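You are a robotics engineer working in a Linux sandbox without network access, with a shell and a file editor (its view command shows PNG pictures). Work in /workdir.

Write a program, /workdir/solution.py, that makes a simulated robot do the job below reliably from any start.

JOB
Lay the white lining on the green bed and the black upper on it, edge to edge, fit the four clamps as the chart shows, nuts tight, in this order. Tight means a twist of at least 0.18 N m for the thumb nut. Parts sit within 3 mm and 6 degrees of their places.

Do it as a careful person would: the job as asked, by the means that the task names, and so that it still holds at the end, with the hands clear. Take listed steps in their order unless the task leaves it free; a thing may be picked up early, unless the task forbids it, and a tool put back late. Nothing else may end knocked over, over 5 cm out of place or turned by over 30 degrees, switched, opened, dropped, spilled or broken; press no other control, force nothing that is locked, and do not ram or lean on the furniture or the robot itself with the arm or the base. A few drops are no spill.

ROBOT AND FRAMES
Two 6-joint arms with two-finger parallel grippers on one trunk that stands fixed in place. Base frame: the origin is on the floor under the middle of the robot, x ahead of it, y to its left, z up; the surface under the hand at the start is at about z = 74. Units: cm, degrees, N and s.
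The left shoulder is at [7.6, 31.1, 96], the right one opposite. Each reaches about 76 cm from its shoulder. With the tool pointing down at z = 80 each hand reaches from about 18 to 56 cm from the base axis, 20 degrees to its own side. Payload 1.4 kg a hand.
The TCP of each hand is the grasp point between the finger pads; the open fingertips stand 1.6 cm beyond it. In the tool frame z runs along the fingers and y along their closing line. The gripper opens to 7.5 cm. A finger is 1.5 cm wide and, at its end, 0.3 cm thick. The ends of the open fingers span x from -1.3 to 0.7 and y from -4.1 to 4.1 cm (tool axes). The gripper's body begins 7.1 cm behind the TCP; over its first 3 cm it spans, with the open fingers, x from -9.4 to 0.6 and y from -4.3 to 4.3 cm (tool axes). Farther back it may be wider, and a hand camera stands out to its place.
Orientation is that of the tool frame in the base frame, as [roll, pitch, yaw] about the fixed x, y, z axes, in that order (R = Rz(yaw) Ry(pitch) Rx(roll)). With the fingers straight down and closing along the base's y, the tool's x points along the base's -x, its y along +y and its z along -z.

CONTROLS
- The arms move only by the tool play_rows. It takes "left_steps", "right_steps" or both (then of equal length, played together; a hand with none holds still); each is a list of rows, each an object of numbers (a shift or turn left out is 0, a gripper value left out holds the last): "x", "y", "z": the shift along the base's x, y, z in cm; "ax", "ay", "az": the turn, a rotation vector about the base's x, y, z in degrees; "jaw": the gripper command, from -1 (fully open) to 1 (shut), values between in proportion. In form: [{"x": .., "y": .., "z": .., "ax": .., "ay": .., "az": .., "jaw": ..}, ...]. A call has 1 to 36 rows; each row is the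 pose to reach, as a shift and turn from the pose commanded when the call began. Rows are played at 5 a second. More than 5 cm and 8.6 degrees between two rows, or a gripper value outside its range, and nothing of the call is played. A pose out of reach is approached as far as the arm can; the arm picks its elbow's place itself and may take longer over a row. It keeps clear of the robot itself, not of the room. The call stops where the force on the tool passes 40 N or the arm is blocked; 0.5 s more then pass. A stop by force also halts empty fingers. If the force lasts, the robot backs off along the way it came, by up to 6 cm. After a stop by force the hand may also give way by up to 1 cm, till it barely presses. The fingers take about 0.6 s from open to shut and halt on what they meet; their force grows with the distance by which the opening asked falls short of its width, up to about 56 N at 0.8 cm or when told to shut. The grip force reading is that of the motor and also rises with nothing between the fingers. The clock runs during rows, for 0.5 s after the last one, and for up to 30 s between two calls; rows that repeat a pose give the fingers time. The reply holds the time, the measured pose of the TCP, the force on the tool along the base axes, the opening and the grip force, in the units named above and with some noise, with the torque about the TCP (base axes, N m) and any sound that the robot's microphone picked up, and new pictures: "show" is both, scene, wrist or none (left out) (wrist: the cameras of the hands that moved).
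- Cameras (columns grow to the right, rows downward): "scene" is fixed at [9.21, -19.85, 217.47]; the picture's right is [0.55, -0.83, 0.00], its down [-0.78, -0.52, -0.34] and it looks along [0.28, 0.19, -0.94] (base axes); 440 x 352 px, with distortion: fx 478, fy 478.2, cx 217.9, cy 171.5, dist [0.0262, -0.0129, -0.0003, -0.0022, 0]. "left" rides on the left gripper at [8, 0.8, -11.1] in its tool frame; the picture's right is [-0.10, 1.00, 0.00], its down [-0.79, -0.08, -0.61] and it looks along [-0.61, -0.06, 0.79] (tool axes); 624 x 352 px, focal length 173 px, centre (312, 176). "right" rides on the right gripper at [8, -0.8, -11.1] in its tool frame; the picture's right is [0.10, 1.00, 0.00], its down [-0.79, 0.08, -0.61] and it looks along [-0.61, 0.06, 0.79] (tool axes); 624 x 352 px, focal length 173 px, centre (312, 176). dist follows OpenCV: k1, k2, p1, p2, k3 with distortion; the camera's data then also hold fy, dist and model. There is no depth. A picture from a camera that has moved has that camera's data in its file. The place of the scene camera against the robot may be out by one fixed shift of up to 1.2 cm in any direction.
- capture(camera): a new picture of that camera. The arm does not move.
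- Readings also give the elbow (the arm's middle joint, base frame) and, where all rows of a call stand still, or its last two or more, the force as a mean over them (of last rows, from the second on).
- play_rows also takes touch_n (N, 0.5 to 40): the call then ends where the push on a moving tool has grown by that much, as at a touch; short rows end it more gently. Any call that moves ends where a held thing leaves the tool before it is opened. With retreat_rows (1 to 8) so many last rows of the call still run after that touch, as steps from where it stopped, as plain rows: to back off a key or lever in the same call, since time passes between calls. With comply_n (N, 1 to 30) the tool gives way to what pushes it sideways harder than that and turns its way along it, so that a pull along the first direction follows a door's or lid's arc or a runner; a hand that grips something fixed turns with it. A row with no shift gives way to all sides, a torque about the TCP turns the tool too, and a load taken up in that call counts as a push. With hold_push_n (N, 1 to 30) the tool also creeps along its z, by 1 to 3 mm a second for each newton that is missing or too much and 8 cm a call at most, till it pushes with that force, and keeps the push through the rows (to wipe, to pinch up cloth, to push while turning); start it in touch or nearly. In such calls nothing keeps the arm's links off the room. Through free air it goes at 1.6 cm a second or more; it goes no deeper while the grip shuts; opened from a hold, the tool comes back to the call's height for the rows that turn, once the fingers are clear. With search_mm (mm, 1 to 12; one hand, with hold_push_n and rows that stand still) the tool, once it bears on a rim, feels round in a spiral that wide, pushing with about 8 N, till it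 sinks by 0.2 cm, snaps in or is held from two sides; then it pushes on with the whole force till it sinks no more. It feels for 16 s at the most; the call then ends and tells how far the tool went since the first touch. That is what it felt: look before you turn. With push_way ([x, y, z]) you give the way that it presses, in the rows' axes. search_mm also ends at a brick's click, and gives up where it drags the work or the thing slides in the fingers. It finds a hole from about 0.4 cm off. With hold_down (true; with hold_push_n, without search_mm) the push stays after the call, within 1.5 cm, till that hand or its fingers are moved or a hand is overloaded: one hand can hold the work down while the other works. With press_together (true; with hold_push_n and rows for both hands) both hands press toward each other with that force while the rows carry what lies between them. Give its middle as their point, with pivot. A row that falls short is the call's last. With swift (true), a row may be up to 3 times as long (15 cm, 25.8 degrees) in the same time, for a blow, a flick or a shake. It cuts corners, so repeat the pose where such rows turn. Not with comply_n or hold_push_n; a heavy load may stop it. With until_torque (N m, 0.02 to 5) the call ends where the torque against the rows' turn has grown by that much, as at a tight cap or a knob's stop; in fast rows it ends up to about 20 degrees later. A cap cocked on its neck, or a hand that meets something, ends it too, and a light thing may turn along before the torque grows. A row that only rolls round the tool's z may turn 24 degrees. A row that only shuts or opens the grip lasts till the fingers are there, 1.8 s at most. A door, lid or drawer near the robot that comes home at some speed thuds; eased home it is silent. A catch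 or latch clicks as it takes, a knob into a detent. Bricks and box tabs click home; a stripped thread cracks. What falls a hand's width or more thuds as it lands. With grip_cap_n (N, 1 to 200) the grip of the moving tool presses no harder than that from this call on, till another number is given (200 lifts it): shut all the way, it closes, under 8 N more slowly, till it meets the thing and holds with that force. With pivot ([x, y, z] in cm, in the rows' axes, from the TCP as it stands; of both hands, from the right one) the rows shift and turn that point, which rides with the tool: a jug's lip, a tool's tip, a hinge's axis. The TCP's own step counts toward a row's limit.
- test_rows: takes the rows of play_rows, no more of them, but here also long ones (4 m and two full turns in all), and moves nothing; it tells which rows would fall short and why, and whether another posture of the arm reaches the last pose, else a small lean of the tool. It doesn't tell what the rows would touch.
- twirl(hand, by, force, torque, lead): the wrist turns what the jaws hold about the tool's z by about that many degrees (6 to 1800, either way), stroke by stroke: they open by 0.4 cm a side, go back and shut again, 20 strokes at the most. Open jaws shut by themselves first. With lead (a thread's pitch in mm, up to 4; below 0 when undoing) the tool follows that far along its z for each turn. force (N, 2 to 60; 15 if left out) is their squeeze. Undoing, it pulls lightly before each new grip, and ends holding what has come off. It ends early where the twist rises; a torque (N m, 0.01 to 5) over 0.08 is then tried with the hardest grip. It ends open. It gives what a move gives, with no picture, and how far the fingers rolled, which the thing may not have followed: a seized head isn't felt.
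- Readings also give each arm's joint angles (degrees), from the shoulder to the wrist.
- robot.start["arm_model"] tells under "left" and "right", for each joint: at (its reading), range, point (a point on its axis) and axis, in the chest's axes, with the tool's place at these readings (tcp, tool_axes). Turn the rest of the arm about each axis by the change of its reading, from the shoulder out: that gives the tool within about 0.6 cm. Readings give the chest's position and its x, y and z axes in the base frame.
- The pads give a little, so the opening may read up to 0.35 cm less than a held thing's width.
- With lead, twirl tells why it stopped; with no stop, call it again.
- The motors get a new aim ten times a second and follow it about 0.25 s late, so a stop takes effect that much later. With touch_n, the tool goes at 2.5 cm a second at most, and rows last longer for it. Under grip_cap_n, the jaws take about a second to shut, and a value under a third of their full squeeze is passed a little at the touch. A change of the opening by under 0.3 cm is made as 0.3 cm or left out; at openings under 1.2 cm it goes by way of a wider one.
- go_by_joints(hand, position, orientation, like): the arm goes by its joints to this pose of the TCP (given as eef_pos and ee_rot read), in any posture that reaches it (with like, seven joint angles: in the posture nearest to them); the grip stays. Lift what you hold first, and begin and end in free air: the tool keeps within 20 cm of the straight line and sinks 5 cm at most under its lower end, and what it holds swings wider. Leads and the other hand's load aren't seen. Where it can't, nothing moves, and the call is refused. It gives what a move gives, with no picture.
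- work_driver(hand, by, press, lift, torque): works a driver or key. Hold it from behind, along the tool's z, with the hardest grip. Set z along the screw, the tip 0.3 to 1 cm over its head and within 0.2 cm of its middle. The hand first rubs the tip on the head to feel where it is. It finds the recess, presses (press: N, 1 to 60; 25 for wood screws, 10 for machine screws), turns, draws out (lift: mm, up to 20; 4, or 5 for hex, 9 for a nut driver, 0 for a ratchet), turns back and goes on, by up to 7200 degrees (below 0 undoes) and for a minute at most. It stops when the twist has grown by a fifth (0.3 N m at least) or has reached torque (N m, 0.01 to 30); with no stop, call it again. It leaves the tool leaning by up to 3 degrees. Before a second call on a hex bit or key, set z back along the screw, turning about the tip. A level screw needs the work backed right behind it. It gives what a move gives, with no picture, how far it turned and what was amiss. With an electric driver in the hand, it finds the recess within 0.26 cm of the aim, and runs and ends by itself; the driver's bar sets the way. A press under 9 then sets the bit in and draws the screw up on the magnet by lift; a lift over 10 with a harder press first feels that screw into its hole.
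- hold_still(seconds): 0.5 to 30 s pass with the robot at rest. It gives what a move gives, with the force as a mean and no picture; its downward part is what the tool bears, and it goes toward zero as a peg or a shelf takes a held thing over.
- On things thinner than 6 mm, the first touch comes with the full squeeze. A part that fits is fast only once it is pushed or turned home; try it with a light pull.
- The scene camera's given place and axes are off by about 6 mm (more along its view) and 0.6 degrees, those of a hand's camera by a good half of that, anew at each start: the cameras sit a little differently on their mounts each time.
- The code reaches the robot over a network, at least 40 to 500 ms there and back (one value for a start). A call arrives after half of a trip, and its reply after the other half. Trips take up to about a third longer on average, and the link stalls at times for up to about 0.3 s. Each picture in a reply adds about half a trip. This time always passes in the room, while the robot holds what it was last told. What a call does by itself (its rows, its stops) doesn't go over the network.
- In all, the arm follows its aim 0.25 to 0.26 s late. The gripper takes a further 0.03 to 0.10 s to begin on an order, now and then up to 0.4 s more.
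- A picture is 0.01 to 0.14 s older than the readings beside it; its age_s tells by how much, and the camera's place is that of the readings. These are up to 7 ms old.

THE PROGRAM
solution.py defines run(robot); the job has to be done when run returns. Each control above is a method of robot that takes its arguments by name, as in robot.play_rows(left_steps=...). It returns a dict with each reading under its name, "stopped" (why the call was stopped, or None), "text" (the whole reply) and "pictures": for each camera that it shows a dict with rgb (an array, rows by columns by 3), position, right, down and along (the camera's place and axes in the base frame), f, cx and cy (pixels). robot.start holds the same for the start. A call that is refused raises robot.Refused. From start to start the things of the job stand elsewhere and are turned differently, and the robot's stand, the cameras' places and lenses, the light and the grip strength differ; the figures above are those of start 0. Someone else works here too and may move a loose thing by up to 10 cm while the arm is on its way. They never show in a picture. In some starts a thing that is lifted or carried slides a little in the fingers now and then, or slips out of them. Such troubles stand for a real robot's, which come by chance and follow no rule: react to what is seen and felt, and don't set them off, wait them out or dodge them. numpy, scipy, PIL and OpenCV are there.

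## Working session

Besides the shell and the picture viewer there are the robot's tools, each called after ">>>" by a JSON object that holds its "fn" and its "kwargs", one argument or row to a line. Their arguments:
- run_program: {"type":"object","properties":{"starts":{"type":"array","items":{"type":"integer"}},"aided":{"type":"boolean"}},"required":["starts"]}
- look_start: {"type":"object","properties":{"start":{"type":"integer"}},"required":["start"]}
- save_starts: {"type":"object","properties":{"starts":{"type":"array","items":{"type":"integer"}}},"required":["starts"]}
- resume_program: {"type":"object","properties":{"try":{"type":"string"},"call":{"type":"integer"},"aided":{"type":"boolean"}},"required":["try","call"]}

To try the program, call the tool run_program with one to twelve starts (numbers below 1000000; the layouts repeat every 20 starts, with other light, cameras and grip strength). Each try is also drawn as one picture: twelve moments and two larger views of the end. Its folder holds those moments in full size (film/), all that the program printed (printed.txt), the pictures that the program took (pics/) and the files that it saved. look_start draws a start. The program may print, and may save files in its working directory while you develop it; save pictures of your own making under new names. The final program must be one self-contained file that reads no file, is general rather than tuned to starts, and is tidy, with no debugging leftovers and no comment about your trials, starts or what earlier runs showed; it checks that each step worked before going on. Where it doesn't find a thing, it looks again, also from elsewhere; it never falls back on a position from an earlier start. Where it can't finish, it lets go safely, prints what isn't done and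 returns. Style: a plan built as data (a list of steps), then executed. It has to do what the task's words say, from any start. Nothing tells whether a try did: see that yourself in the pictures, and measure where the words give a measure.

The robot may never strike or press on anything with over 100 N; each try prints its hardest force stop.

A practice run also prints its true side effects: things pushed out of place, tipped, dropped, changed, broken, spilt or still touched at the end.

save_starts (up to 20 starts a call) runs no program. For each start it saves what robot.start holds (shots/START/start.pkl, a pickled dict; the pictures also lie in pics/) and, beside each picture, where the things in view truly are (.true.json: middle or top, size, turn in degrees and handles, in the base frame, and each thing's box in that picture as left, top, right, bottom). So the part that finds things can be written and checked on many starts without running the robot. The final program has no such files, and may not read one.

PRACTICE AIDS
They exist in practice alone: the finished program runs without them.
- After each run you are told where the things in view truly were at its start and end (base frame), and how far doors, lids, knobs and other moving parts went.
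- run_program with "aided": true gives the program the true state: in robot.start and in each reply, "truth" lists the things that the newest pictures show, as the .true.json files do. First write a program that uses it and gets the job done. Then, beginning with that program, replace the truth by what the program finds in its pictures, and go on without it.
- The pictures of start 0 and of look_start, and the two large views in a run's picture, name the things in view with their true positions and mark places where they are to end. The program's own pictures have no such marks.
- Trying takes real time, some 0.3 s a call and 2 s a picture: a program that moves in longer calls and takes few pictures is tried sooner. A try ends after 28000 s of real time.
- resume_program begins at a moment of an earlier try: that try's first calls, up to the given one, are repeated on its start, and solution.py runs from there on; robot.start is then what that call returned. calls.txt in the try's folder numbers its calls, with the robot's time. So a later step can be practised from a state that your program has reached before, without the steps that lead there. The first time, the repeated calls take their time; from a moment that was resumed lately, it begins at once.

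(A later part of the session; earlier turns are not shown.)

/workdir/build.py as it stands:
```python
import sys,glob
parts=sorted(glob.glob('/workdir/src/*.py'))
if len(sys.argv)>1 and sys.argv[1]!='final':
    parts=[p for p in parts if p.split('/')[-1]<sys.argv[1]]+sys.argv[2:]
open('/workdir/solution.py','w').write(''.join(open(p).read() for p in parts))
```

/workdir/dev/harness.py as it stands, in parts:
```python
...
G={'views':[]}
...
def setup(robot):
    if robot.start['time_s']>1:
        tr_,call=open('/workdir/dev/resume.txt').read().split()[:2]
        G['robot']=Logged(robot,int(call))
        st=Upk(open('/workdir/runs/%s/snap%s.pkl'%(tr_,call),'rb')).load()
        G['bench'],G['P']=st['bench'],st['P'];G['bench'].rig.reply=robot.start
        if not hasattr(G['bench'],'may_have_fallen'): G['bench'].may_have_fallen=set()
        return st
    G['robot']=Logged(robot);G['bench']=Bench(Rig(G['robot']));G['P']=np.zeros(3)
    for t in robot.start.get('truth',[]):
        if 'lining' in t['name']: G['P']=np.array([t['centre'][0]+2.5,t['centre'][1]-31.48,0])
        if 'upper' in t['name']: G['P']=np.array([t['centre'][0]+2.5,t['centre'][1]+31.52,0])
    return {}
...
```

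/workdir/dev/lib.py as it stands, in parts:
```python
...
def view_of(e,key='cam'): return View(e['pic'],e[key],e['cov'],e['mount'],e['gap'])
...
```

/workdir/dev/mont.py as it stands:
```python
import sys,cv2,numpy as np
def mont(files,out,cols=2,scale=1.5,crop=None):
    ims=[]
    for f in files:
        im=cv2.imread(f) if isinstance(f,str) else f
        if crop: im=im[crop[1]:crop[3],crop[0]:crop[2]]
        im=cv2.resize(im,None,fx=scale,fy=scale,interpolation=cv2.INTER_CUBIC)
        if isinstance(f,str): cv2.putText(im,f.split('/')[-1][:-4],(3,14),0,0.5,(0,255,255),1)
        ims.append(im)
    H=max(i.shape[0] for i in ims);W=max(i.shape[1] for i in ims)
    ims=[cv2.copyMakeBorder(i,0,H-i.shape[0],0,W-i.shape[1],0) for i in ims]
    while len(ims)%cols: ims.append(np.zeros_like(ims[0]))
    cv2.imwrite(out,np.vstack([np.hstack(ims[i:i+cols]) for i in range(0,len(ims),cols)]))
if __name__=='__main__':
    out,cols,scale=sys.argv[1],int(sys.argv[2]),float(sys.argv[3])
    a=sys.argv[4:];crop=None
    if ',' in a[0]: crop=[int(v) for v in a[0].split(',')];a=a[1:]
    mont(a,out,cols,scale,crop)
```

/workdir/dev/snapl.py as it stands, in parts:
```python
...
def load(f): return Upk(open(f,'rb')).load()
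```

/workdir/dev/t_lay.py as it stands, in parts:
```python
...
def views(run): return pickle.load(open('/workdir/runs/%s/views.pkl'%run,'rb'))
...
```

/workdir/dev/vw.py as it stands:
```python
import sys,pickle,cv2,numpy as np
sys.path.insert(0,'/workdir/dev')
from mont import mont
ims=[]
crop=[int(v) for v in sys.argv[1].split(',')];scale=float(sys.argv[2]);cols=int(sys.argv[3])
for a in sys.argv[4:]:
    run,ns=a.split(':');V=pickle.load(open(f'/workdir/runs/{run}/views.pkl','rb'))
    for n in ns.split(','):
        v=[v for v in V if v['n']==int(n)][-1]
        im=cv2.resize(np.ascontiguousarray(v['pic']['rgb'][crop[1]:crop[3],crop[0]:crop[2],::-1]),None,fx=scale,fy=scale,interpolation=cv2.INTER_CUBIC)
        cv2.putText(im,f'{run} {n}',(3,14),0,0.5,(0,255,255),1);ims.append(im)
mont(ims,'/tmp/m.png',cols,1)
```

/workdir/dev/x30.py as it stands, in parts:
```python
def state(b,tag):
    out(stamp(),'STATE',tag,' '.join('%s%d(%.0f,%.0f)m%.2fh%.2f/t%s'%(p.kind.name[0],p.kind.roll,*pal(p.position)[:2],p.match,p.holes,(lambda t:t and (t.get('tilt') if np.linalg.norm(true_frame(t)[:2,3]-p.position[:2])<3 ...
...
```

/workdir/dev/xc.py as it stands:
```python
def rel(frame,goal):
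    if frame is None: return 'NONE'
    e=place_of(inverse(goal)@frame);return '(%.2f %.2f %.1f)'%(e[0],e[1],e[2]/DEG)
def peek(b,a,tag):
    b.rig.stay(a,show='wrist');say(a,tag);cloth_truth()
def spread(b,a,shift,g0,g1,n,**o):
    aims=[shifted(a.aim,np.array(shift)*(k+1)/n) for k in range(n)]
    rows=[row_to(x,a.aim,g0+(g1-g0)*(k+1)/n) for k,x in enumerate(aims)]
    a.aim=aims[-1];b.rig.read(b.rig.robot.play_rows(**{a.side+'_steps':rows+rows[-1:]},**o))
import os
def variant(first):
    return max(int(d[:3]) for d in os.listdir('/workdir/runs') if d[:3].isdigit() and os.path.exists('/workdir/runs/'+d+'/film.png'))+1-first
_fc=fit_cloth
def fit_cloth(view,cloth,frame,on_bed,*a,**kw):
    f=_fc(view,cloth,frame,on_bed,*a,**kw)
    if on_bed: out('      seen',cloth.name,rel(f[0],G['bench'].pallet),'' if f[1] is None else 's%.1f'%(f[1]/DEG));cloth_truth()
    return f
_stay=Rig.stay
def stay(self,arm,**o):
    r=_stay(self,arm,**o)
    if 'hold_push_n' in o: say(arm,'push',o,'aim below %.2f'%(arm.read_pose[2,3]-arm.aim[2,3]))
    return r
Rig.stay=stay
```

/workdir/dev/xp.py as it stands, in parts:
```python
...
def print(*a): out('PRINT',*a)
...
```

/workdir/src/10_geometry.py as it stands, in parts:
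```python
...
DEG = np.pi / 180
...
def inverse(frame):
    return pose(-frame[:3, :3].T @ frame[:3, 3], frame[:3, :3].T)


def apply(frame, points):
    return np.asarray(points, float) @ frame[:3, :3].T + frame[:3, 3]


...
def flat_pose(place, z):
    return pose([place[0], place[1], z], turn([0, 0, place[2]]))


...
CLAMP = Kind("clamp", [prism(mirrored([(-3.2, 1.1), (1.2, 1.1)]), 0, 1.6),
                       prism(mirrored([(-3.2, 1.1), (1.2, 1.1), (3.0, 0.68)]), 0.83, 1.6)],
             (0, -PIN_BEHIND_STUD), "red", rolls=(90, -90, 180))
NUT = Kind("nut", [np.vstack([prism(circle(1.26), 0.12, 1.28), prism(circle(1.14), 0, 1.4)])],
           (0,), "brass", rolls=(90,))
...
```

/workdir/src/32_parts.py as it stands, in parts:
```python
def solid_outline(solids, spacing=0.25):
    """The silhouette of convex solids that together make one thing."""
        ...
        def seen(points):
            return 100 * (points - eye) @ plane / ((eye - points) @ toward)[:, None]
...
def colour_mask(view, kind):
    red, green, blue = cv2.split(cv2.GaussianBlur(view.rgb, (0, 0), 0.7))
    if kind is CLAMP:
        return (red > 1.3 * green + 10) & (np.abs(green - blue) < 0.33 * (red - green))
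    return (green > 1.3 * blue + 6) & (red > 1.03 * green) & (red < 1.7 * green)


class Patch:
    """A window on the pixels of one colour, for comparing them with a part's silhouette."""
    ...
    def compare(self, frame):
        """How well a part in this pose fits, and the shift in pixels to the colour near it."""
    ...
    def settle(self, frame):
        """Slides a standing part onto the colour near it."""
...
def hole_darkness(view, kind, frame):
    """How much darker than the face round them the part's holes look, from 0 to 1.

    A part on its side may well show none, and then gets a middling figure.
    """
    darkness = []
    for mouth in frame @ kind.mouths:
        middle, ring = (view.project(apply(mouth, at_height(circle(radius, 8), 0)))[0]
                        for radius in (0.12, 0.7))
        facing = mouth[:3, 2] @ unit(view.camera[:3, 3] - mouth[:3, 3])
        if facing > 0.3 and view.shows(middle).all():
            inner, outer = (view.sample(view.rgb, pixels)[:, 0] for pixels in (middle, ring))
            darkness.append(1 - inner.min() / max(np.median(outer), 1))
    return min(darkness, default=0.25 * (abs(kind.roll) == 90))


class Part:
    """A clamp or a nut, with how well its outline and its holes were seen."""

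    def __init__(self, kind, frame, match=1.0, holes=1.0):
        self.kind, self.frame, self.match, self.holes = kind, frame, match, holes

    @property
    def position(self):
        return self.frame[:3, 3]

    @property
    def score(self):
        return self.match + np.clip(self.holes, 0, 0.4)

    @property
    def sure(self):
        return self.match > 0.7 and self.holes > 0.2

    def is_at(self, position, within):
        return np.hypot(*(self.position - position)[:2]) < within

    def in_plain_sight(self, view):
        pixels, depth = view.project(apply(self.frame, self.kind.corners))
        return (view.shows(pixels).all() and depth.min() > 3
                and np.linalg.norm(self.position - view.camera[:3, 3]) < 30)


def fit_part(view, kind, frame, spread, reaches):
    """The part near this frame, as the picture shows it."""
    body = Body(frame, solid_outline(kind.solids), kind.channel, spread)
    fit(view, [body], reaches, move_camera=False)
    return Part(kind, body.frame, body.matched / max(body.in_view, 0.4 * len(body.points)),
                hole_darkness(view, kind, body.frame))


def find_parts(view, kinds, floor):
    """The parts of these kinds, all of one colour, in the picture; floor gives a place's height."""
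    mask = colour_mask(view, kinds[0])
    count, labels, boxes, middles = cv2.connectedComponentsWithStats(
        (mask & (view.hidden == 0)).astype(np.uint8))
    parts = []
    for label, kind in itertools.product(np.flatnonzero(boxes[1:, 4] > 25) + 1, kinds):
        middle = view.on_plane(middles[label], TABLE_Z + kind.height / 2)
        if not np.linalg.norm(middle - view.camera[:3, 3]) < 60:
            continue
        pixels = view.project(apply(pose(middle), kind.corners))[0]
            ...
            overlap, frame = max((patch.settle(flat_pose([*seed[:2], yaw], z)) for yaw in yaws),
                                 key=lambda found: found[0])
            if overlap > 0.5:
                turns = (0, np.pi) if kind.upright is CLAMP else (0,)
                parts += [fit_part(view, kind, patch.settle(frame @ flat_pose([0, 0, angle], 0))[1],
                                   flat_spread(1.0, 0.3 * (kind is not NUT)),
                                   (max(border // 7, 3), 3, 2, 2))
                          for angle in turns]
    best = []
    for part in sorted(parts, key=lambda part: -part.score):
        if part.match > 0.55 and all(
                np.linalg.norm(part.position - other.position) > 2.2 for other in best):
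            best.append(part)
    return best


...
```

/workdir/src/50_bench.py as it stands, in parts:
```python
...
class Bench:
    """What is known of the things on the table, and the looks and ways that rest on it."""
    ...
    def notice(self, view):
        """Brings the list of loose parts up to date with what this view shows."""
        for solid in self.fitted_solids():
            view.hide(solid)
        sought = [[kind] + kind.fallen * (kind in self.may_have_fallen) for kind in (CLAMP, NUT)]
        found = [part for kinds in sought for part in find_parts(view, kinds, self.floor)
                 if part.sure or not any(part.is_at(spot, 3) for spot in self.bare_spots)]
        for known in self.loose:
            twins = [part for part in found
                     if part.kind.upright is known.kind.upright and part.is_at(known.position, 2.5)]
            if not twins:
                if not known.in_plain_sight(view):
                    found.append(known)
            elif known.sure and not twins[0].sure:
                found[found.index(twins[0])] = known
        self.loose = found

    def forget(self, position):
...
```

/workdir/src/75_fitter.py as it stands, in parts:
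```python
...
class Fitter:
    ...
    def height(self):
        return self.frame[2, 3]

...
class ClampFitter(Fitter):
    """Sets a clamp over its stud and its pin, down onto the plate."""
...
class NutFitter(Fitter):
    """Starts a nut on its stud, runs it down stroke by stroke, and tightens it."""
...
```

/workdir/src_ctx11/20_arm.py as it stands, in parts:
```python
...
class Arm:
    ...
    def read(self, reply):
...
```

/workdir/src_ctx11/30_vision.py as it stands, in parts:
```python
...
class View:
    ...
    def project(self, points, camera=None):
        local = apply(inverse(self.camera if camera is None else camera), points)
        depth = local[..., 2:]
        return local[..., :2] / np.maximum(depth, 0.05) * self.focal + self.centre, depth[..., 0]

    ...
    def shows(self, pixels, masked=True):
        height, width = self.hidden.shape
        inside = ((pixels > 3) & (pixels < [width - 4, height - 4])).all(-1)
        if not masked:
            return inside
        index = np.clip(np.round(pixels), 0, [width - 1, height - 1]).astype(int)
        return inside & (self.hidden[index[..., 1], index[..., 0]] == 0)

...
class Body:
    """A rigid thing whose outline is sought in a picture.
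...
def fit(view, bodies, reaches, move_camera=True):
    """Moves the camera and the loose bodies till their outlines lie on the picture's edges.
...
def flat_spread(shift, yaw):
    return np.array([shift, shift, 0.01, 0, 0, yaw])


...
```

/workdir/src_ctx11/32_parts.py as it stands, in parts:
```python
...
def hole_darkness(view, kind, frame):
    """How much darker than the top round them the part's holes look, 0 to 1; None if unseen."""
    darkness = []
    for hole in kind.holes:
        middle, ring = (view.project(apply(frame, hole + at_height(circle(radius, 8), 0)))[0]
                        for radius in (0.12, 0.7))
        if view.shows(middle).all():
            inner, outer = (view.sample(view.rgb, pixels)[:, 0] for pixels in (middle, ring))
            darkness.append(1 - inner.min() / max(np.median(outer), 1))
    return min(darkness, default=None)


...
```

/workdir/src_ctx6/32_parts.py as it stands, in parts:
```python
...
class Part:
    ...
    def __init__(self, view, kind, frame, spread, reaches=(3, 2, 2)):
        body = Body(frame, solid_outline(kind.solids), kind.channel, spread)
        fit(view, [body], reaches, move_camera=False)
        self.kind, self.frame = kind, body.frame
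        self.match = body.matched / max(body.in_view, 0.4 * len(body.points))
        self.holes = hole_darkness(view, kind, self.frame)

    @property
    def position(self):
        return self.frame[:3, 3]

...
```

```bash
cd /workdir; for d in runs/071*; do echo == $d; grep "STATE\|MOVE\|NOT AS\|TAKE\|Error\|Trouble\|no upset\|END\|SNAP\| ! " $d/out.txt | sed 's/  */ /g; s/ w[0-9]* / /; s/0\././g' | cut -c1-230; done
```

```text
== runs/071_start121
17 t62 STATE start c-90(20,8)m.82h.25/t0 n0(9,-21)m1.00h.83/t0 n0(22,-39)m.91h.51/t0 n0(11,-37)m.81h.82/t0 n0(19,-6)m.72h.30/t0 c0(12,30)m.99h.53/t0 c0(20,21)m.82h.31/t0 c90(31,27)m.77h.25/t0
 MOVE r y-0p48s0TIP [ 9.17 -2.85] -> [ -3.3 -12.2] cost 9.8
23 t78 TAKE True 2.39
29 t96 STATE upset nut 0 c-90(20,8)m.82h.25/t0 c180(22,9)m.90h.00/tX c0(12,30)m.99h.53/t0 n90(-3,-12)m.81h.44/t90 n90(18,-6)m.78h.25/t0 n0(22,-39)m1.00h.94/t0 n0(11,-37)m.81h.82/t0 c0(20,21)m.82h.31/t0 c90(31,27)m.77h.25/t0
 MOVE l y-90p48s0TIP [12.39 3.43] -> [-3.3 12.2] cost 11.8
36 t112 TAKE True 6.12
41 t125 STATE upset clamp 0 c-90(-4,12)m.85h.36/t90 n90(-2,-19)m.75h.05/tX c0(20,21)m.98h.74/t0 c0(19,8)m.97h.79/t0 n90(-3,-12)m.81h.44/t90 n90(18,-6)m.78h.25/t0 n0(22,-39)m1.00h.94/tX n0(11,-37)m.81h.82/t0 c90(31,27)m.77h.25/t0
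 MOVE l y180p30s15 [3.94 26.68] -> [ 5. 22.] cost 21.2
42 t134 NOT AS PLANNED
42 t134 TAKE False 4.9
no upsetting move
44 t140 STATE searched c-90(-4,13)m.96h.28/t90 c90(20,8)m.98h.25/t0 n0(22,-39)m.85h.66/t0 n0(11,-37)m.84h.87/t0 n90(-3,-12)m.81h.44/t90 n0(19,-5)m.75h.52/t0 c90(31,27)m.78h.25/t0 c0(20,21)m.72h.25/t0 n90(11,-52)m.56h.25/tX n90(-2,
SNAP 44 t140 {'step': 1}
 MOVE r y90p43s0TIP [ -2.62 -11.88] -> [-6. 21.5] cost 8.5
46 t148 NOT AS PLANNED
46 t148 TAKE False 4.81
46 t148 STATE after move n0(19,-5)m1.00h.55/t0 n90(-3,-12)m.89h.80/t90 c-90(-4,13)m.96h.28/t90 c90(20,8)m.98h.25/t0 n0(22,-39)m.85h.66/tX n0(11,-37)m.84h.87/t0 c90(31,27)m.78h.25/t0 c0(20,21)m.72h.25/t0 n90(11,-52)m.56h.25/tX
 MOVE r y-90p43s0TIP [ -2.58 -11.82] -> [-6. 21.5] cost 8.7
51 t157 TAKE True 2.51
56 t167 STATE after move c-90(-4,13)m.96h.28/t90 n0(-6,21)m.97h.90/t180 n0(19,-5)m1.00h.47/t0 c90(20,8)m.98h.25/t0 n0(22,-39)m.85h.66/tX n0(11,-37)m.84h.87/t0 c90(31,27)m.78h.25/t0 c0(20,21)m.72h.25/t0 n90(11,-52)m.56h.25/tX
 MOVE r y-90p43s0TIP [ 1.97 -51.75] -> [ 5. 22.] cost 11.8
57 t176 NOT AS PLANNED
57 t176 TAKE False 4.81
57 t176 STATE after move n0(22,-39)m.85h.66/t0 c-90(-4,13)m.96h.28/t90 n0(-6,21)m.97h.90/t180 n0(19,-5)m1.00h.47/t0 c90(20,8)m.98h.25/t0 n0(11,-37)m.84h.87/t0 c90(31,27)m.78h.25/t0 c0(20,21)m.72h.25/t0
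 MOVE r y90p-20s0TIP [2.07 8.25] -> [ -6. -21.5] cost 14.5
58 t182 NOT AS PLANNED
58 t182 TAKE False 7.5
58 t182 STATE after move c-90(-4,13)m.89h.84/t90 c0(20,20)m.79h.34/t0 c90(20,8)m.98h.25/t0 c-90(50,23)m.56h.01/tX c0(-6,14)m.56h.00/t90 n0(-6,21)m.97h.90/t180 n0(22,-39)m.85h.66/tX n0(19,-5)m1.00h.47/t0 n0(11,-37)m.84h.87/t0 c90(3
 MOVE r y90p-13s0TIP [2.07 8.25] -> [ -6. -21.5] cost 14.7
59 t186 NOT AS PLANNED
59 t186 TAKE False 7.5
59 t186 STATE after move c-90(-4,13)m.90h.83/t90 c0(19,9)m.82h.67/t0 c0(20,21)m.88h.30/t0 c-90(47,23)m.59h.00/tX n0(-6,21)m.97h.90/t180 c-90(50,23)m.56h.01/tX n0(22,-39)m.85h.66/tX n0(19,-5)m1.00h.47/t0 n0(11,-37)m.84h.87/t0 c90(3
 MOVE l y180p30s15 [31.22 26.85] -> [ 5. 22.] cost 21.3
61 t197 NOT AS PLANNED
61 t197 TAKE False 4.9
61 t197 STATE after move c0(31,27)m.84h.60/t0 c-90(-4,13)m.90h.83/t90 c0(19,9)m.82h.67/t0 c0(20,21)m.88h.30/t0 c-90(47,23)m.59h.00/tX n0(-6,21)m.97h.90/t180 c-90(50,23)m.56h.01/tX n0(22,-39)m.85h.66/tX n0(19,-5)m1.00h.47/t0 n0(11,
 MOVE l y-90p-28s0TIP [-3.99 12.65] -> [ 5. 22.] cost 11.1
66 t212 TAKE True 6.12
71 t223 STATE after move c0(6,22)m.97h.72/t6 n0(19,-5)m.92h.84/t0 n0(-6,20)m.78h.86/t180 c0(19,8)m1.00h.35/t0 c0(31,27)m.84h.60/t0 c0(20,21)m.88h.30/t0 c-90(47,23)m.59h.00/tX c-90(50,23)m.56h.01/tX n0(22,-39)m.85h.66/tX n0(11,-37)
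SNAP 71 t223 {'step': 2}
END 71 t223 w283
== runs/071_start124
17 t57 STATE start c0(17,10)m.97h.35/t0 c0(14,17)m.88h.78/t0 n0(10,-39)m.81h.82/t0 n0(12,-33)m.75h.88/t0 n0(12,-22)m1.00h.87/t0 n0(21,-33)m.62h.71/t0 c0(18,24)m.97h.72/t0 c0(20,36)m.93h.70/t0
 MOVE r y-0p48s0TIP [ 12.44 -21.96] -> [ 6. 31.] cost 9.8
24 t73 TAKE True 2.43
29 t87 STATE upset nut 0 c0(22,37)m.89h.00/tX c180(16,16)m.87h.00/tX c0(18,24)m.97h.72/t0 n90(8,32)m.59h.45/t90 c0(17,10)m.97h.35/t0 n0(10,-39)m.81h.82/t0 n0(12,-33)m.75h.88/t0 n0(21,-33)m.62h.71/t0
 MOVE l y-90p-31s0TIP [18.21 24.26] -> [-6. 21.5] cost 12.8
36 t105 TAKE True 6.11
41 t115 STATE upset clamp 0 c0(17,10)m1.00h.75/t0 c90(-6,22)m1.00h.25/t90 c90(13,17)m.80h.25/t0 c0(20,36)m.96h.50/t0 n90(7,31)m.97h.78/t90 c0(22,37)m.89h.00/tX n0(10,-39)m.81h.82/t0 n0(12,-33)m.75h.88/t0 n0(21,-33)m.62h.71/t0
 MOVE l y90p40s0TIP [13.47 17.21] -> [ 5. 22.] cost 1.9
42 t119 NOT AS PLANNED
42 t119 TAKE False 7.5
 MOVE r y180p0 [-5.94 21.69] -> [ -6. -21.5] cost 18.9
48 t135 TAKE True 1.57
 MOVE r y90p40s0TIP [ -5.74 -21.96] -> [-6. 21.5] cost 1.9
54 t151 NOT AS PLANNED
54 t151 TAKE False 7.47
 MOVE r y-90p-28s0TIP [ -5.83 -21.96] -> [ -3.3 -12.2] cost 11.4
62 t174 TAKE True 6.14
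67 t187 STATE upset clamp 90 c180(-3,-12)m1.00h.41/t180 n0(21,-33)m1.00h.90/t0 n0(12,-34)m1.00h.93/t0 n0(10,-40)m1.00h.88/t0 c0(17,10)m.97h.79/t0 c0(21,37)m1.00h.40/t0 n90(7,31)m1.00h.68/t90 c0(13,17)m.93h.68/t0
69 t197 STATE searched c0(-4,-12)m1.00h.61/t180 c0(17,10)m.96h.29/t0 c-90(14,18)m.73h.25/t0 n0(12,-34)m.84h.84/t0 n0(21,-33)m.84h.70/t0 n90(7,31)m.81h.25/t90 c0(20,36)m1.00h.64/t0 n0(10,-40)m.75h.86/t0
SNAP 69 t197 {'step': 1}
 MOVE l y-90p43s0TIP [ 6.64 31.12] -> [-3.3 12.2] cost 9.1
75 t211 TAKE True 2.52
80 t222 STATE after move c180(15,16)m.97h.79/t0 c0(17,10)m.86h.80/t0 c90(-4,-15)m.79h.02/t180 c0(-5,-17)m.66h.00/tX n0(-3,13)m.97h.97/t180 c0(-4,-12)m1.00h.61/t180 n0(12,-34)m.84h.84/t0 n0(21,-33)m.84h.70/t0 c0(20,36)m1.00h.64/t0 
 MOVE l y90p48s0TIP [15.31 16.36] -> [-6. 21.5] cost 11.5
82 t235 NOT AS PLANNED
82 t235 TAKE False 7.5
82 t235 STATE after move c0(17,10)m.93h.83/t0 c180(13,17)m.70h.60/t0 n0(-3,13)m.97h.97/t180 c90(-4,-15)m.79h.02/t180 c0(-5,-17)m.66h.00/tX c0(-4,-12)m1.00h.61/t180 n0(12,-34)m.84h.84/t0 n0(21,-33)m.84h.70/t0 c0(20,36)m1.00h.64/t0 
 MOVE l y-90p48s0TIP [13.5 17.31] -> [-6. 21.5] cost 11.2
83 t239 NOT AS PLANNED
83 t239 TAKE False 7.5
83 t239 STATE after move c180(17,10)m.83h.75/t0 c0(13,17)m.77h.67/t0 n0(-3,13)m.97h.97/t180 c90(-4,-15)m.79h.02/t180 c0(-5,-17)m.66h.00/tX c0(-4,-12)m1.00h.61/t180 n0(12,-34)m.84h.84/t0 n0(21,-33)m.84h.70/t0 c0(20,36)m1.00h.64/t0 
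 MOVE r y90p-31s0TIP [16.97 1.04] -> [ 5. -22.] cost 14.1
85 t250 NOT AS PLANNED
85 t250 TAKE False 7.5
85 t250 STATE after move c0(20,36)m1.00h.64/t0 n0(-3,13)m.97h.97/t180 c0(13,17)m.77h.67/t0 c90(-4,-15)m.79h.02/t180 c0(-5,-17)m.66h.00/tX c0(-4,-12)m1.00h.61/t180 n0(12,-34)m.84h.84/t0 n0(21,-33)m.84h.70/t0 n0(10,-40)m.75h.86/t0
SNAP 85 t250 {'step': 2}
END 85 t250 w350
== runs/071_start126
17 t58 STATE start c0(21,13)m.86h.52/t0 c0(19,4)m.79h.50/t0 n90(23,-35)m.67h.25/t0 n90(20,-28)m.64h.25/t0 n90(15,-28)m.67h-.05/t0 n0(17,-11)m1.00h.67/t0 c0(10,30)m.95h.68/t0 c0(17,27)m.92h.53/t0
 MOVE r y-0p48s0TIP [ 16.62 -1.58] -> [-6. 21.5] cost 1.2
24 t75 TAKE True 2.4
29 t88 STATE upset nut 0 c0(10,30)m.95h.68/t0 c0(17,27)m.92h.53/t0 c180(20,28)m.69h.00/tX n90(-5,22)m.75h.31/t90 c0(21,13)m.86h.52/t0 c0(19,4)m.79h.50/t0 n90(23,-35)m.67h.25/t0 n90(20,-28)m.64h.25/t0 n90(15,-28)m.67h-.05/t0
 MOVE l y90p-31s0TIP [18.89 4.27] -> [-3. 29.] cost 12.4
37 t109 TAKE True 6.12
42 t122 STATE upset clamp 0 c0(10,30)m1.00h.76/t0 c0(20,13)m.90h.75/t0 c-90(-3,29)m1.00h.25/t90 c0(17,27)m.92h.53/t0 n90(-5,21)m.94h.25/t90 n0(16,-28)m.94h.00/t0 n90(20,-27)m.61h.20/t0 c180(20,28)m.69h.00/tX n90(23,-35)m.67h.25/t0
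 MOVE l y-90p40s0TIP [-2.78 28.5 ] -> [-3.3 12.2] cost 11.1
48 t140 TAKE True 6.12
53 t150 STATE upset clamp -90 c180(-3,12)m.97h.79/t180 c0(20,14)m.85h.71/t0 c0(10,30)m1.00h.79/t0 n90(-5,22)m1.00h.75/t90 n0(16,-28)m.94h.00/t0 n90(20,-27)m.61h.20/t0 n90(23,-35)m.67h.25/t0
55 t157 STATE searched c180(-3,12)m.97h.79/t180 n90(20,-28)m.67h.25/t0 n90(24,-36)m.61h.10/t0 n90(16,-28)m.64h-.02/t0 c0(10,30)m.99h.59/t0 c0(21,13)m.89h.37/t0 c0(17,27)m.81h.56/t0 n90(-6,22)m1.00h.25/t90 n90(11,-52)m.56h.25/tX
SNAP 55 t157 {'step': 1}
 MOVE l y-90p43s0TIP [-5.57 21.68] -> [ 5. 22.] cost 8.7
61 t172 TAKE True 2.49
66 t182 STATE after move c180(17,27)m.85h.77/t0 c0(21,13)m.89h.37/t0 c180(-3,12)m.84h.78/t180 c0(10,30)m.99h.59/t0 n0(5,22)m.97h.97/t180 n90(20,-28)m.67h.25/t0 n90(24,-36)m.61h.10/t0 n90(16,-28)m.64h-.02/t0 n90(11,-52)m.56h.25/tX
 MOVE r y90p43s0TIP [ 11.06 -51.88] -> [-6. 21.5] cost 12.0
68 t194 NOT AS PLANNED
68 t194 TAKE False 4.8
68 t194 STATE after move c180(11,-60)m.55h.01/tX c180(17,27)m.85h.77/t0 c0(21,13)m.89h.37/t0 c180(-3,12)m.84h.78/t180 c0(10,30)m.99h.59/t0 n0(5,22)m.97h.97/t180 n90(20,-28)m.67h.25/t0 n90(24,-36)m.61h.10/t0 n90(16,-28)m.64h-.02/t0
 MOVE r y90p23s0TIP [ 15.56 -27.77] -> [ -3.3 -12.2] cost 13.2
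70 t208 NOT AS PLANNED
70 t208 TAKE False 4.8
70 t208 STATE after move c0(21,13)m.89h.37/t0 n0(16,-28)m1.00h.67/t0 n0(21,-28)m.81h.62/t0 n0(25,-36)m.69h.77/t0 c180(11,-60)m.55h.01/tX c180(17,27)m.85h.77/t0 c180(-3,12)m.84h.78/t180 c0(10,30)m.99h.59/t0 n0(5,22)m.97h.97/t180
 MOVE l y-90p48s0TIP [-3.36 12.42] -> [-6. 21.5] cost 12.2
76 t226 TAKE True 6.12
81 t237 STATE after move c90(-6,22)m.97h.47/t90 c0(20,14)m1.00h.69/t0 n0(5,22)m.75h.87/t180 c0(17,27)m.83h.65/t0 n0(16,-28)m1.00h.67/t0 n0(21,-28)m.81h.62/t0 n0(25,-36)m.69h.77/t0 c180(11,-60)m.55h.01/tX c0(10,30)m.99h.59/t0
 MOVE l y-90p40s0TIP [-6.17 21.59] -> [-3.3 12.2] cost 11.4
87 t250 TAKE True 6.12
92 t260 STATE after move c0(-3,12)m1.00h.81/t0 c0(20,14)m.99h.74/t0 n0(5,23)m.97h.83/t180 c0(17,27)m.83h.65/t0 n0(16,-28)m1.00h.67/t0 n0(21,-28)m.81h.62/t0 n0(25,-36)m.69h.77/t0 c180(11,-60)m.55h.01/tX c0(10,30)m.99h.59/tX
 MOVE r y-90p-31s0TIP [ 1.57 -59.73] -> [ -3.3 -12.2] cost 15.8
94 t271 NOT AS PLANNED
94 t271 TAKE False 7.5
94 t271 STATE after move c0(-3,12)m1.00h.81/t0 c0(20,14)m.99h.74/t0 n0(5,23)m.97h.83/t180 c0(17,27)m.83h.65/t0 n0(16,-28)m1.00h.67/t0 n0(21,-28)m.81h.62/t0 n0(25,-36)m.69h.77/t0 c0(10,30)m.99h.59/tX
SNAP 94 t271 {'step': 2}
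END 94 t271 w371
== runs/071_start127
17 t64 STATE start c0(12,24)m.89h.21/t0 c0(18,17)m1.00h.53/t0 c0(18,-5)m.77h.44/t0 n0(10,-41)m.97h.75/t0 n0(18,-32)m.94h.39/t0 n0(19,-15)m.74h.37/t0 n90(33,-28)m.67h.05/t0 c0(16,34)m.96h.55/t0
 MOVE r y-0p48s0TIP [ 18.17 -32.04] -> [-6. 21.5] cost 1.2
24 t83 TAKE True 2.44
29 t98 STATE upset nut 0 c-90(16,35)m.82h.25/t0 c0(18,17)m1.00h.53/t0 c0(12,24)m.89h.21/t0 n90(-5,22)m.85h.04/t90 n0(33,-28)m1.00h.87/t0 n0(10,-41)m.94h.88/tX c0(18,-5)m.77h.44/t0 n0(19,-15)m.74h.37/t0
 MOVE l y-90p48s0TIP [12.08 23.81] -> [-3.3 12.2] cost 11.4
35 t118 TAKE True 6.12
41 t136 STATE upset clamp 0 c-90(-4,13)m.81h.52/t90 n0(19,-15)m.74h.37/t0 c0(18,17)m.95h.82/t0 c180(38,10)m.65h.00/tX n90(-5,22)m1.00h.77/t90 c-90(16,35)m.82h.25/t0 n0(33,-28)m1.00h.87/t0 n0(10,-41)m.94h.88/tX c0(18,-5)m.77h.44/t0
 MOVE r y90p-28s0TIP [-3.59 12.67] -> [ -6. -21.5] cost 11.1
49 t159 TAKE True 6.12
55 t176 STATE upset clamp -90 c180(-6,-22)m.99h.93/t176 n0(19,-15)m1.00h.83/t0 n0(10,-41)m1.00h.84/t0 n90(12,-53)m.89h.25/tX c0(18,18)m.92h.39/t0 c-90(16,35)m.82h.25/t0 n90(-5,22)m1.00h.49/t90 c180(38,10)m.65h.00/tX n0(33,-28)m1.0
57 t187 STATE searched c0(18,-4)m.82h.35/t0 n0(19,-15)m.82h.26/t0 n0(33,-28)m1.00h.87/t0 n90(-6,22)m1.00h.25/t90 c0(18,17)m.94h.38/t0 c0(16,34)m.88h.45/t0 n0(10,-41)m.94h.75/t0 n90(12,-53)m.89h.25/tX c180(-6,-22)m.99h.93/t176 c180
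SNAP 57 t187 {'step': 1}
 MOVE l y-90p43s0TIP [-5.54 21.77] -> [-3.3 12.2] cost 8.7
 ! 63 play_rows stopped in row 4 (left hand): the held thing left the tool; the commanded pose is now the measured one ['stopped in row 4 (left hand): the held thing left the tool; the commanded pose is now the measured one']
63 t203 TAKE True .0
63 t203 STATE after move c0(18,17)m.96h.55/t0 c0(18,-4)m.82h.35/t0 n0(19,-15)m.82h.26/t0 n0(33,-28)m1.00h.87/t0 c0(16,34)m.88h.45/t0 n0(10,-41)m.94h.75/tX n90(12,-53)m.89h.25/tX c180(-6,-22)m.99h.93/t176 c180(38,10)m.65h.00/tX
 MOVE r y-90p-21s0TIP [ 11.59 -52.6 ] -> [ -3.3 -12.2] cost 1.5
65 t211 NOT AS PLANNED
65 t211 TAKE False 4.81
65 t211 STATE after move c0(18,-4)m.82h.35/t0 n0(10,-41)m1.00h.67/t0 n90(19,-15)m.89h.25/t0 c0(18,17)m.96h.55/t0 n0(33,-28)m1.00h.87/t0 c0(16,34)m.88h.45/t0 c180(-6,-22)m.99h.93/t176 c180(38,10)m.65h.00/tX
 MOVE r y-90p-28s0TIP [ 18.98 -15.17] -> [ 5. -22.] cost 1.1
66 t218 NOT AS PLANNED
66 t218 TAKE False 4.81
66 t218 STATE after move c0(18,-4)m1.00h.81/t0 n0(19,-15)m.94h.90/t0 n0(10,-41)m1.00h.67/t0 c0(18,17)m.96h.55/t0 n0(33,-28)m1.00h.87/t0 c0(16,34)m.88h.45/t0 c180(-6,-22)m.99h.93/t176 c180(38,10)m.65h.00/tX
 MOVE r y90p48s0TIP [ -6.2 -21.94] -> [-6. 21.5] cost 11.3
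72 t232 TAKE True 6.29
78 t250 STATE after move c-90(-5,21)m.94h.59/t90 c0(18,17)m.96h.55/t0 c0(16,34)m.88h.45/t0 n0(10,-41)m1.00h.80/tX c0(18,-4)m1.00h.81/t0 n0(19,-15)m.94h.90/t0 n0(33,-28)m1.00h.87/t0 c180(38,10)m.65h.00/tX
 MOVE l y-90p-28s0TIP [-5.36 21.42] -> [ 5. 22.] cost 11.4
84 t270 TAKE True 6.12
89 t285 STATE after move c0(6,23)m1.00h.94/t3 c0(18,-5)m.96h.85/t0 n90(-4,24)m.83h.25/t95 c0(18,17)m1.00h.48/t0 c0(16,34)m.88h.45/t0 n0(10,-41)m1.00h.80/tX n0(19,-15)m.94h.90/t0 n0(33,-28)m1.00h.87/t0 c180(38,10)m.65h.00/tX
SNAP 89 t285 {'step': 2}
END 89 t285 w387
```

```bash
cd /workdir && python3 - <<'E'
import pickle
V=pickle.load(open('runs/071_start126/views.pkl','rb'))
v=[v for v in V if v['n']==82 or v['n']==83][-1]
print([t for t in v['truth'] if 'clamp' in t['name']][:2])
print([x['n'] for x in V])
E
python3 dev/vw.py 192,20,432,220 1.6 3 071_start126:43,53,71,72,81,83,92 071_start124:67,80
```

```text
[{'name': 'finger clamp', 'centre': [54.3, 26.6, 74.8], 'size': [6.2, 2.2, 1.6], 'yaw': 153.0, 'tilt': 0, 'foot_top_z': [74.0, 75.6]}, {'name': 'finger clamp', 'centre': [31.4, 21.3, 75.1], 'size': [6.2, 2.2, 1.6], 'yaw': -180.0, 'tilt': 90, 'foot_top_z': [74.0, 76.2]}]
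[1, 1, 2, 2, 4, 5, 6, 7, 8, 9, 11, 12, 13, 14, 15, 16, 17, 17, 19, 29, 31, 42, 44, 53, 54, 54, 55, 55, 57, 66, 68, 70, 72, 81, 82, 92, 94]Traceback (most recent call last):
  File "/workdir/dev/vw.py", line 9, in <module>
    v=[v for v in V if v['n']==int(n)][-1]
      ~~~~~~~~~~~~~~~~~~~~~~~~~~~~~~~~^^^^
IndexError: list index out of range
```

```bash
cd /workdir && python3 dev/vw.py 212,50,412,230 1.8 3 071_start126:44,53,72,81,82,92 071_start124:67,80,83
```

```text
(no output)
```

View /tmp/m.png

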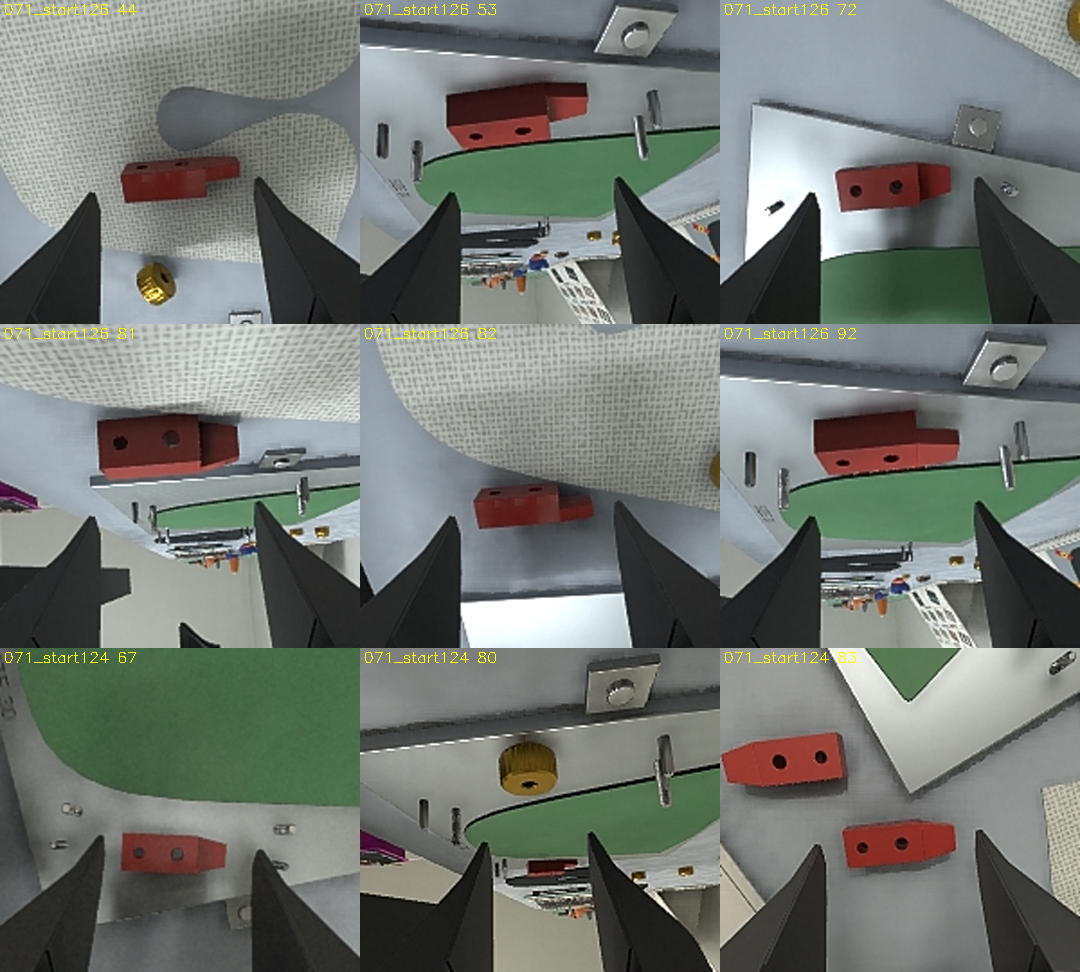

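```bash
cd /workdir && cat > dev/t_lie.py <<'E'
exec(open('/workdir/dev/lib.py').read())
rows=[]
for f in sorted(glob.glob('/workdir/runs/071_*/views.pkl'))+['/workdir/runs/068_start107/views.pkl']:
    for v in pickle.load(open(f,'rb')):
        if v.get('held') or v['n']<17 or v['pallet'] is None or ('068' in f and v['n']<325): continue
        view=view_of(v);W=v['pallet']@inverse(flat_pose(v['P'],0))
        for t in v['truth']:
            base=CLAMP if 'finger clamp' in t['name'] else NUT if 'thumb nut' in t['name'] else None
            if base is None or t['foot_top_z'][0]>75.0: continue
            c=apply(W,t['centre']);d=np.linalg.norm(c-view.camera[:3,3]);px,dep=view.project(c)
            if d>38 or dep<3 or not view.shows(px[None]).all(): continue
            if '068' in f and base is CLAMP: continue
            mask=colour_mask(view,base);size=view.focal*(5 if base is CLAMP else 3)/dep
            patch=Patch(view,base,mask,px-size,px+size);res=[]
            z=t['foot_top_z'][0]
            for kind in [base]+base.fallen:
                yaws=[0] if kind is NUT else np.arange(0,180,20)*DEG
                ov,fr=max((patch.settle(flat_pose([*c[:2],y],z)) for y in yaws),key=lambda x:x[0])
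                for a in ((0,np.pi) if base is CLAMP else (0,)):
                    body=Body(patch.settle(fr@flat_pose([0,0,a],0))[1],solid_outline(kind.solids),kind.channel,flat_spread(1.0,0.3*(kind is not NUT)))
                    fit(view,[body],(max(size//9,3),3,2,2),move_camera=False)
                    n=max(body.in_view,0.4*len(body.points))
                    res.append((kind.roll,body.matched/n,body.closeness/n,patch.compare(body.frame)[0],hole_darkness(view,kind,body.frame)))
            rows.append((f.split('/')[-2],v['n'],base.name,t['tilt'],d,dep,np.degrees(np.arcsin((view.camera[2,3]-c[2])/d)),res))
pickle.dump(rows,open('/tmp/lie.pkl','wb'));print(len(rows))
E
time python3 dev/t_lie.py
cat > dev/t_lie2.py <<'E'
import pickle,numpy as np
rows=pickle.load(open('/tmp/lie.pkl','rb'))
def cls(name,t): return 90 if 60<abs(t)<120 else 0 if name=='nut' or abs(t)<60 else 180
for label,fn in dict(match=lambda r:r[1],close=lambda r:r[2],iou=lambda r:r[3],mh=lambda r:r[1]+np.clip(r[4],0,.4),ch=lambda r:r[2]+.3*np.clip(r[4],0,.4),cih=lambda r:r[2]+r[3]+.3*np.clip(r[4],0,.4),ci=lambda r:r[2]+r[3]).items():
  for name in('nut','clamp'):
    s=label+' '+name
    for lo,hi in((0,18),(18,27),(27,40)):
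        M={0:[],90:[],180:[]}
        for run,n,nm,tilt,d,dep,el,res in rows:
            if nm!=name or not lo<=d<hi or max(r[1] for r in res)<.6: continue
            t=cls(nm,tilt);M[t].append(max(fn(r) for r in res if cls(nm,r[0])==t)-max(fn(r) for r in res if cls(nm,r[0])!=t))
        s+=' | '+' '.join('%d:%d/%d(%.2f,%.2f)'%(t,sum(np.array(m)<0),len(m),min(m),np.median(m)) for t,m in M.items() if m)
    print(s.replace('0.','.'))
E
python3 dev/t_lie2.py
```

```text
200
match nut | 0:0/13(.27,.44) 90:1/3(-.06,.19) | 0:0/14(.28,.51) 90:2/7(-.07,.11) | 0:4/32(-.17,.11) 90:3/4(-.19,-.10)
match clamp | 0:1/16(-.38,.18) 90:1/14(-.09,.42) 180:0/4(.07,.24) | 0:3/16(-.10,.09) 90:0/3(.51,.54) 180:0/3(.06,.09) | 0:4/42(-.11,.17) 90:0/2(.32,.33) 180:1/2(-.19,-.09)
close nut | 0:0/13(.19,.39) 90:1/3(-.10,.18) | 0:0/14(.25,.46) 90:1/7(-.15,.11) | 0:3/32(-.14,.21) 90:3/4(-.05,-.05)
close clamp | 0:1/16(-.32,.16) 90:2/14(-.17,.33) 180:0/4(.07,.10) | 0:4/16(-.08,.04) 90:0/3(.42,.50) 180:0/3(.04,.05) | 0:5/42(-.04,.13) 90:0/2(.24,.26) 180:1/2(-.15,-.05)
iou nut | 0:1/13(-.01,.18) 90:3/3(-.19,-.14) | 0:2/14(-.02,.08) 90:7/7(-.29,-.10) | 0:2/32(-.03,.12) 90:4/4(-.11,-.09)
iou clamp | 0:3/16(-.00,.01) 90:13/14(-.16,-.03) 180:4/4(-.03,-.01) | 0:3/16(-.01,.01) 90:2/3(-.02,-.00) 180:2/3(-.01,-.00) | 0:19/42(-.05,.00) 90:2/2(-.04,-.04) 180:2/2(-.02,-.01)
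mh nut | 0:0/13(.26,.71) 90:0/3(.21,.34) | 0:0/14(.03,.66) 90:1/7(-.16,.34) | 0:2/32(-.14,.47) 90:3/4(-.19,-.07)
mh clamp | 0:1/16(-.77,.18) 90:0/14(.31,.66) 180:0/4(.07,.24) | 0:3/16(-.10,.14) 90:0/3(.76,.78) 180:0/3(.06,.09) | 0:2/42(-.11,.22) 90:0/2(.72,.73) 180:0/2(.00,.08)
ch nut | 0:0/13(.31,.44) 90:0/3(.02,.18) | 0:0/14(.17,.53) 90:2/7(-.03,.16) | 0:2/32(-.08,.26) 90:3/4(-.05,-.04)
ch clamp | 0:1/16(-.44,.18) 90:1/14(-.05,.38) 180:0/4(.07,.10) | 0:4/16(-.08,.09) 90:0/3(.49,.57) 180:0/3(.04,.05) | 0:1/42(-.02,.13) 90:0/2(.36,.38) 180:1/2(-.03,.01)
cih nut | 0:0/13(.45,.57) 90:1/3(-.17,.05) | 0:0/14(.18,.62) 90:4/7(-.16,-.07) | 0:2/32(-.08,.34) 90:4/4(-.14,-.13)
cih clamp | 0:1/16(-.32,.18) 90:2/14(-.07,.38) 180:0/4(.06,.10) | 0:2/16(-.04,.11) 90:0/3(.50,.56) 180:0/3(.04,.04) | 0:1/42(-.01,.17) 90:0/2(.39,.40) 180:1/2(-.00,.01)
ci nut | 0:0/13(.34,.54) 90:1/3(-.29,.04) | 0:0/14(.25,.54) 90:4/7(-.25,-.06) | 0:2/32(-.18,.30) 90:4/4(-.14,-.13)
ci clamp | 0:1/16(-.20,.18) 90:4/14(-.19,.29) 180:0/4(.06,.10) | 0:2/16(-.04,.09) 90:0/3(.43,.48) 180:0/3(.04,.04) | 0:2/42(-.01,.17) 90:0/2(.27,.28) 180:1/2(-.12,-.05)
real	0m10.876s
user	0m10.788s
sys	0m0.246s
```

```bash
cd /workdir && python3 - <<'E'
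def sub(p,*pairs):
    s=open(p).read()
    for a,b in pairs:
        assert s.count(a)==1,(p,a,s.count(a))
        s=s.replace(a,b)
    open(p,'w').write(s)
sub('src/32_parts.py',
('''    """How much darker than the face round them the part's holes look, from 0 to 1.

    A part on its side may well show none, and then gets a middling figure.
    """
''','''    """How much darker than the face round them the part's holes look, 0 to 1; None if unseen."""
'''),
("default=0.25 * (abs(kind.roll) == 90))","default=None)"),
('''    """A clamp or a nut, with how well its outline and its holes were seen."""

    def __init__(self, kind, frame, match=1.0, holes=1.0):
        self.kind, self.frame, self.match, self.holes = kind, frame, match, holes
''','''    """A clamp or a nut, with how well its outline and its holes were seen.

    Its beliefs tell how well each way of lying has fitted it over the views so far.
    """

    def __init__(self, kind, frame, match=1.0, holes=1.0):
        self.kind, self.frame, self.match, self.holes = kind, frame, match, holes
        self.beliefs = {kind.upright: 0.05}
'''),
('''    """The part near this frame, as the picture shows it."""
''','''    """The part near this frame, as the picture shows it.

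    One on its side may well show no hole; then its outline has to fit all the better.
    """
'''),
('''    return Part(kind, body.frame, body.matched / max(body.in_view, 0.4 * len(body.points)),
                hole_darkness(view, kind, body.frame))
''','''    match = body.matched / max(body.in_view, 0.4 * len(body.points))
    holes = hole_darkness(view, kind, body.frame)
    if holes is None:
        holes = match - 0.65 if abs(kind.roll) == 90 else 0
    return Part(kind, body.frame, match, holes)
'''),
('''    """The parts of these kinds, all of one colour, in the picture; floor gives a place's height."""
''','''    """For each thing in the picture that may be of these kinds, its readings, the best first.

    The kinds are all of one colour; floor gives a place's height.
    """
'''),
('''    best = []
    for part in sorted(parts, key=lambda part: -part.score):
        if part.match > 0.55 and all(
                np.linalg.norm(part.position - other.position) > 2.2 for other in best):
            best.append(part)
    return best
''','''    things = []
    for part in sorted(parts, key=lambda part: -part.score):
        readings = next((thing for thing in things if part.is_at(thing[0].position, 2.2)), None)
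        if readings:
            readings.append(part)
        elif part.match > 0.55:
            things.append([part])
    return things


def likeliest(readings, view, known):
    """The reading of a thing that fits this view and the earlier ones; a near view counts more."""
    share = 1 / (1 + np.sum((readings[0].position - view.camera[:3, 3]) ** 2) / 15 ** 2)
    beliefs = {kind: (1 - share) * belief for kind, belief in (known or readings[0]).beliefs.items()}
    best = {part.kind: part for part in reversed(readings)}
    for kind, part in best.items():
        beliefs[kind] = beliefs.get(kind, 0) + share * part.score
    part = best.get(max(beliefs, key=beliefs.get), known or readings[0])
    if known and known.kind is part.kind and known.sure and not part.sure:
        part = known
    part.beliefs = beliefs
    return part
'''))
sub('src/50_bench.py',
('''        sought = [[kind] + kind.fallen * (kind in self.may_have_fallen) for kind in (CLAMP, NUT)]
        found = [part for kinds in sought for part in find_parts(view, kinds, self.floor)
                 if part.sure or not any(part.is_at(spot, 3) for spot in self.bare_spots)]
        for known in self.loose:
            twins = [part for part in found
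                     if part.kind.upright is known.kind.upright and part.is_at(known.position, 2.5)]
            if not twins:
                if not known.in_plain_sight(view):
                    found.append(known)
            elif known.sure and not twins[0].sure:
                found[found.index(twins[0])] = known
        self.loose = found
''','''        unseen, found = self.loose[:], []
        for kind in (CLAMP, NUT):
            kinds = [kind] + kind.fallen * (kind in self.may_have_fallen)
            for readings in find_parts(view, kinds, self.floor):
                twins = [part for part in unseen
                         if part.kind.upright is kind and part.is_at(readings[0].position, 2.5)]
                unseen = [part for part in unseen if part not in twins]
                part = likeliest(readings, view, twins[0] if twins else None)
                if part.sure or not any(part.is_at(spot, 3) for spot in self.bare_spots):
                    found.append(part)
        self.loose = found + [part for part in unseen if not part.in_plain_sight(view)]
'''))
s=open('dev/harness.py').read()
s=s.replace("        return st\n","        for p in G['bench'].loose:\n            if not hasattr(p,'beliefs'): p.beliefs={p.kind.upright:0.05}\n        return st\n")
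open('dev/harness.py','w').write(s)
E
cat > dev/t_lie3.py <<'E'
exec(open('/workdir/dev/lib.py').read())
class R: arms={}
for f in sorted(glob.glob('/workdir/runs/071_*/views.pkl')):
    b=Bench(R);print(f)
    for v in pickle.load(open(f,'rb')):
        if v.get('held') or v['n']<17: continue
        b.pallet=v['pallet'];view=view_of(v);W=v['pallet']@inverse(flat_pose(v['P'],0))
        if v['n']>17: b.may_have_fallen={CLAMP,NUT}
        t0=time.time();b.notice(view);s=''
        for p in b.loose:
            ts=[t for t in v['truth'] if p.kind.name in t['name'] and p.is_at(apply(W,t['centre']),3)]
            if np.linalg.norm(p.position-view.camera[:3,3])<40 and p.in_plain_sight(view):
                tt=None if not ts else 90 if 60<ts[0]['tilt']<120 else 0 if p.kind.name=='nut' or ts[0]['tilt']<60 else 180
                if tt!=abs(p.kind.roll) or tt: s+=' %s%s%d%s/%s@%.0f'%('' if tt==abs(p.kind.roll) else '**',p.kind.name[0],p.kind.roll,'S' if p.sure else '?',tt,np.linalg.norm(p.position-view.camera[:3,3]))
        if s: print('  ',v['n'],'%.1fs'%(time.time()-t0),s,end=';')
    print()
E
python3 dev/t_lie3.py
```

```text
/workdir/runs/071_start121/views.pkl
   29 0.1s  n90S/90@16;   41 0.3s  c-90S/90@15;   46 0.0s  n90S/90@19;   47 0.0s  n90S/90@18;   58 0.5s  c-90S/90@30;   62 0.2s  c-90S/90@17;
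/workdir/runs/071_start124/views.pkl
   29 0.4s  n90?/90@17;   31 0.5s  n90S/90@17;   41 0.2s  c90S/90@20;   42 0.3s  c90S/90@25;   44 0.2s  c90S/90@19 n90S/90@26;   53 0.1s  c90S/90@19;   54 0.1s  c90S/90@19;   56 0.1s  c90S/90@18;   67 0.1s  c180S/180@20;   71 0.2s  n90S/90@19;
/workdir/runs/071_start126/views.pkl
   29 0.3s  n90S/90@17;   42 0.3s  c-90S/90@20 n90S/90@21;   44 0.3s  c-90S/90@19 n90S/90@22;   53 0.2s  c180S/180@16;   57 0.1s  c180S/180@19 n90S/90@18;   72 0.4s  c180S/180@18;   81 0.2s  c90S/90@16;   82 0.2s  c90S/90@18;
/workdir/runs/071_start127/views.pkl
   29 0.3s  n90?/90@15;   31 0.2s  n90S/90@24;   41 0.2s  c-90S/90@15;   43 0.2s  c-90S/90@17 n90S/90@24;   55 0.1s  **c0S/180@19;   59 0.2s  n90S/90@18;   67 0.1s  c180S/180@18;   78 0.3s  c-90S/90@14;   80 0.2s  c-90S/90@17 n90?/90@15;   89 0.2s  n90?/90@20;
```

```bash
cd /workdir && cat > dev/x31.py <<'E'
def experiment(b,st):
    ClampFitter(b,2).run();state(b,'clamp')
    NutFitter(b,2).run();state(b,'nut')
E
echo "071_start121 71" > dev/resume.txt; python3 build.py 99 dev/harness.py dev/xc.py dev/xp.py dev/xk.py dev/x30.py dev/x31.py && python3 -c "import solution"
```

```text
(no output)
```

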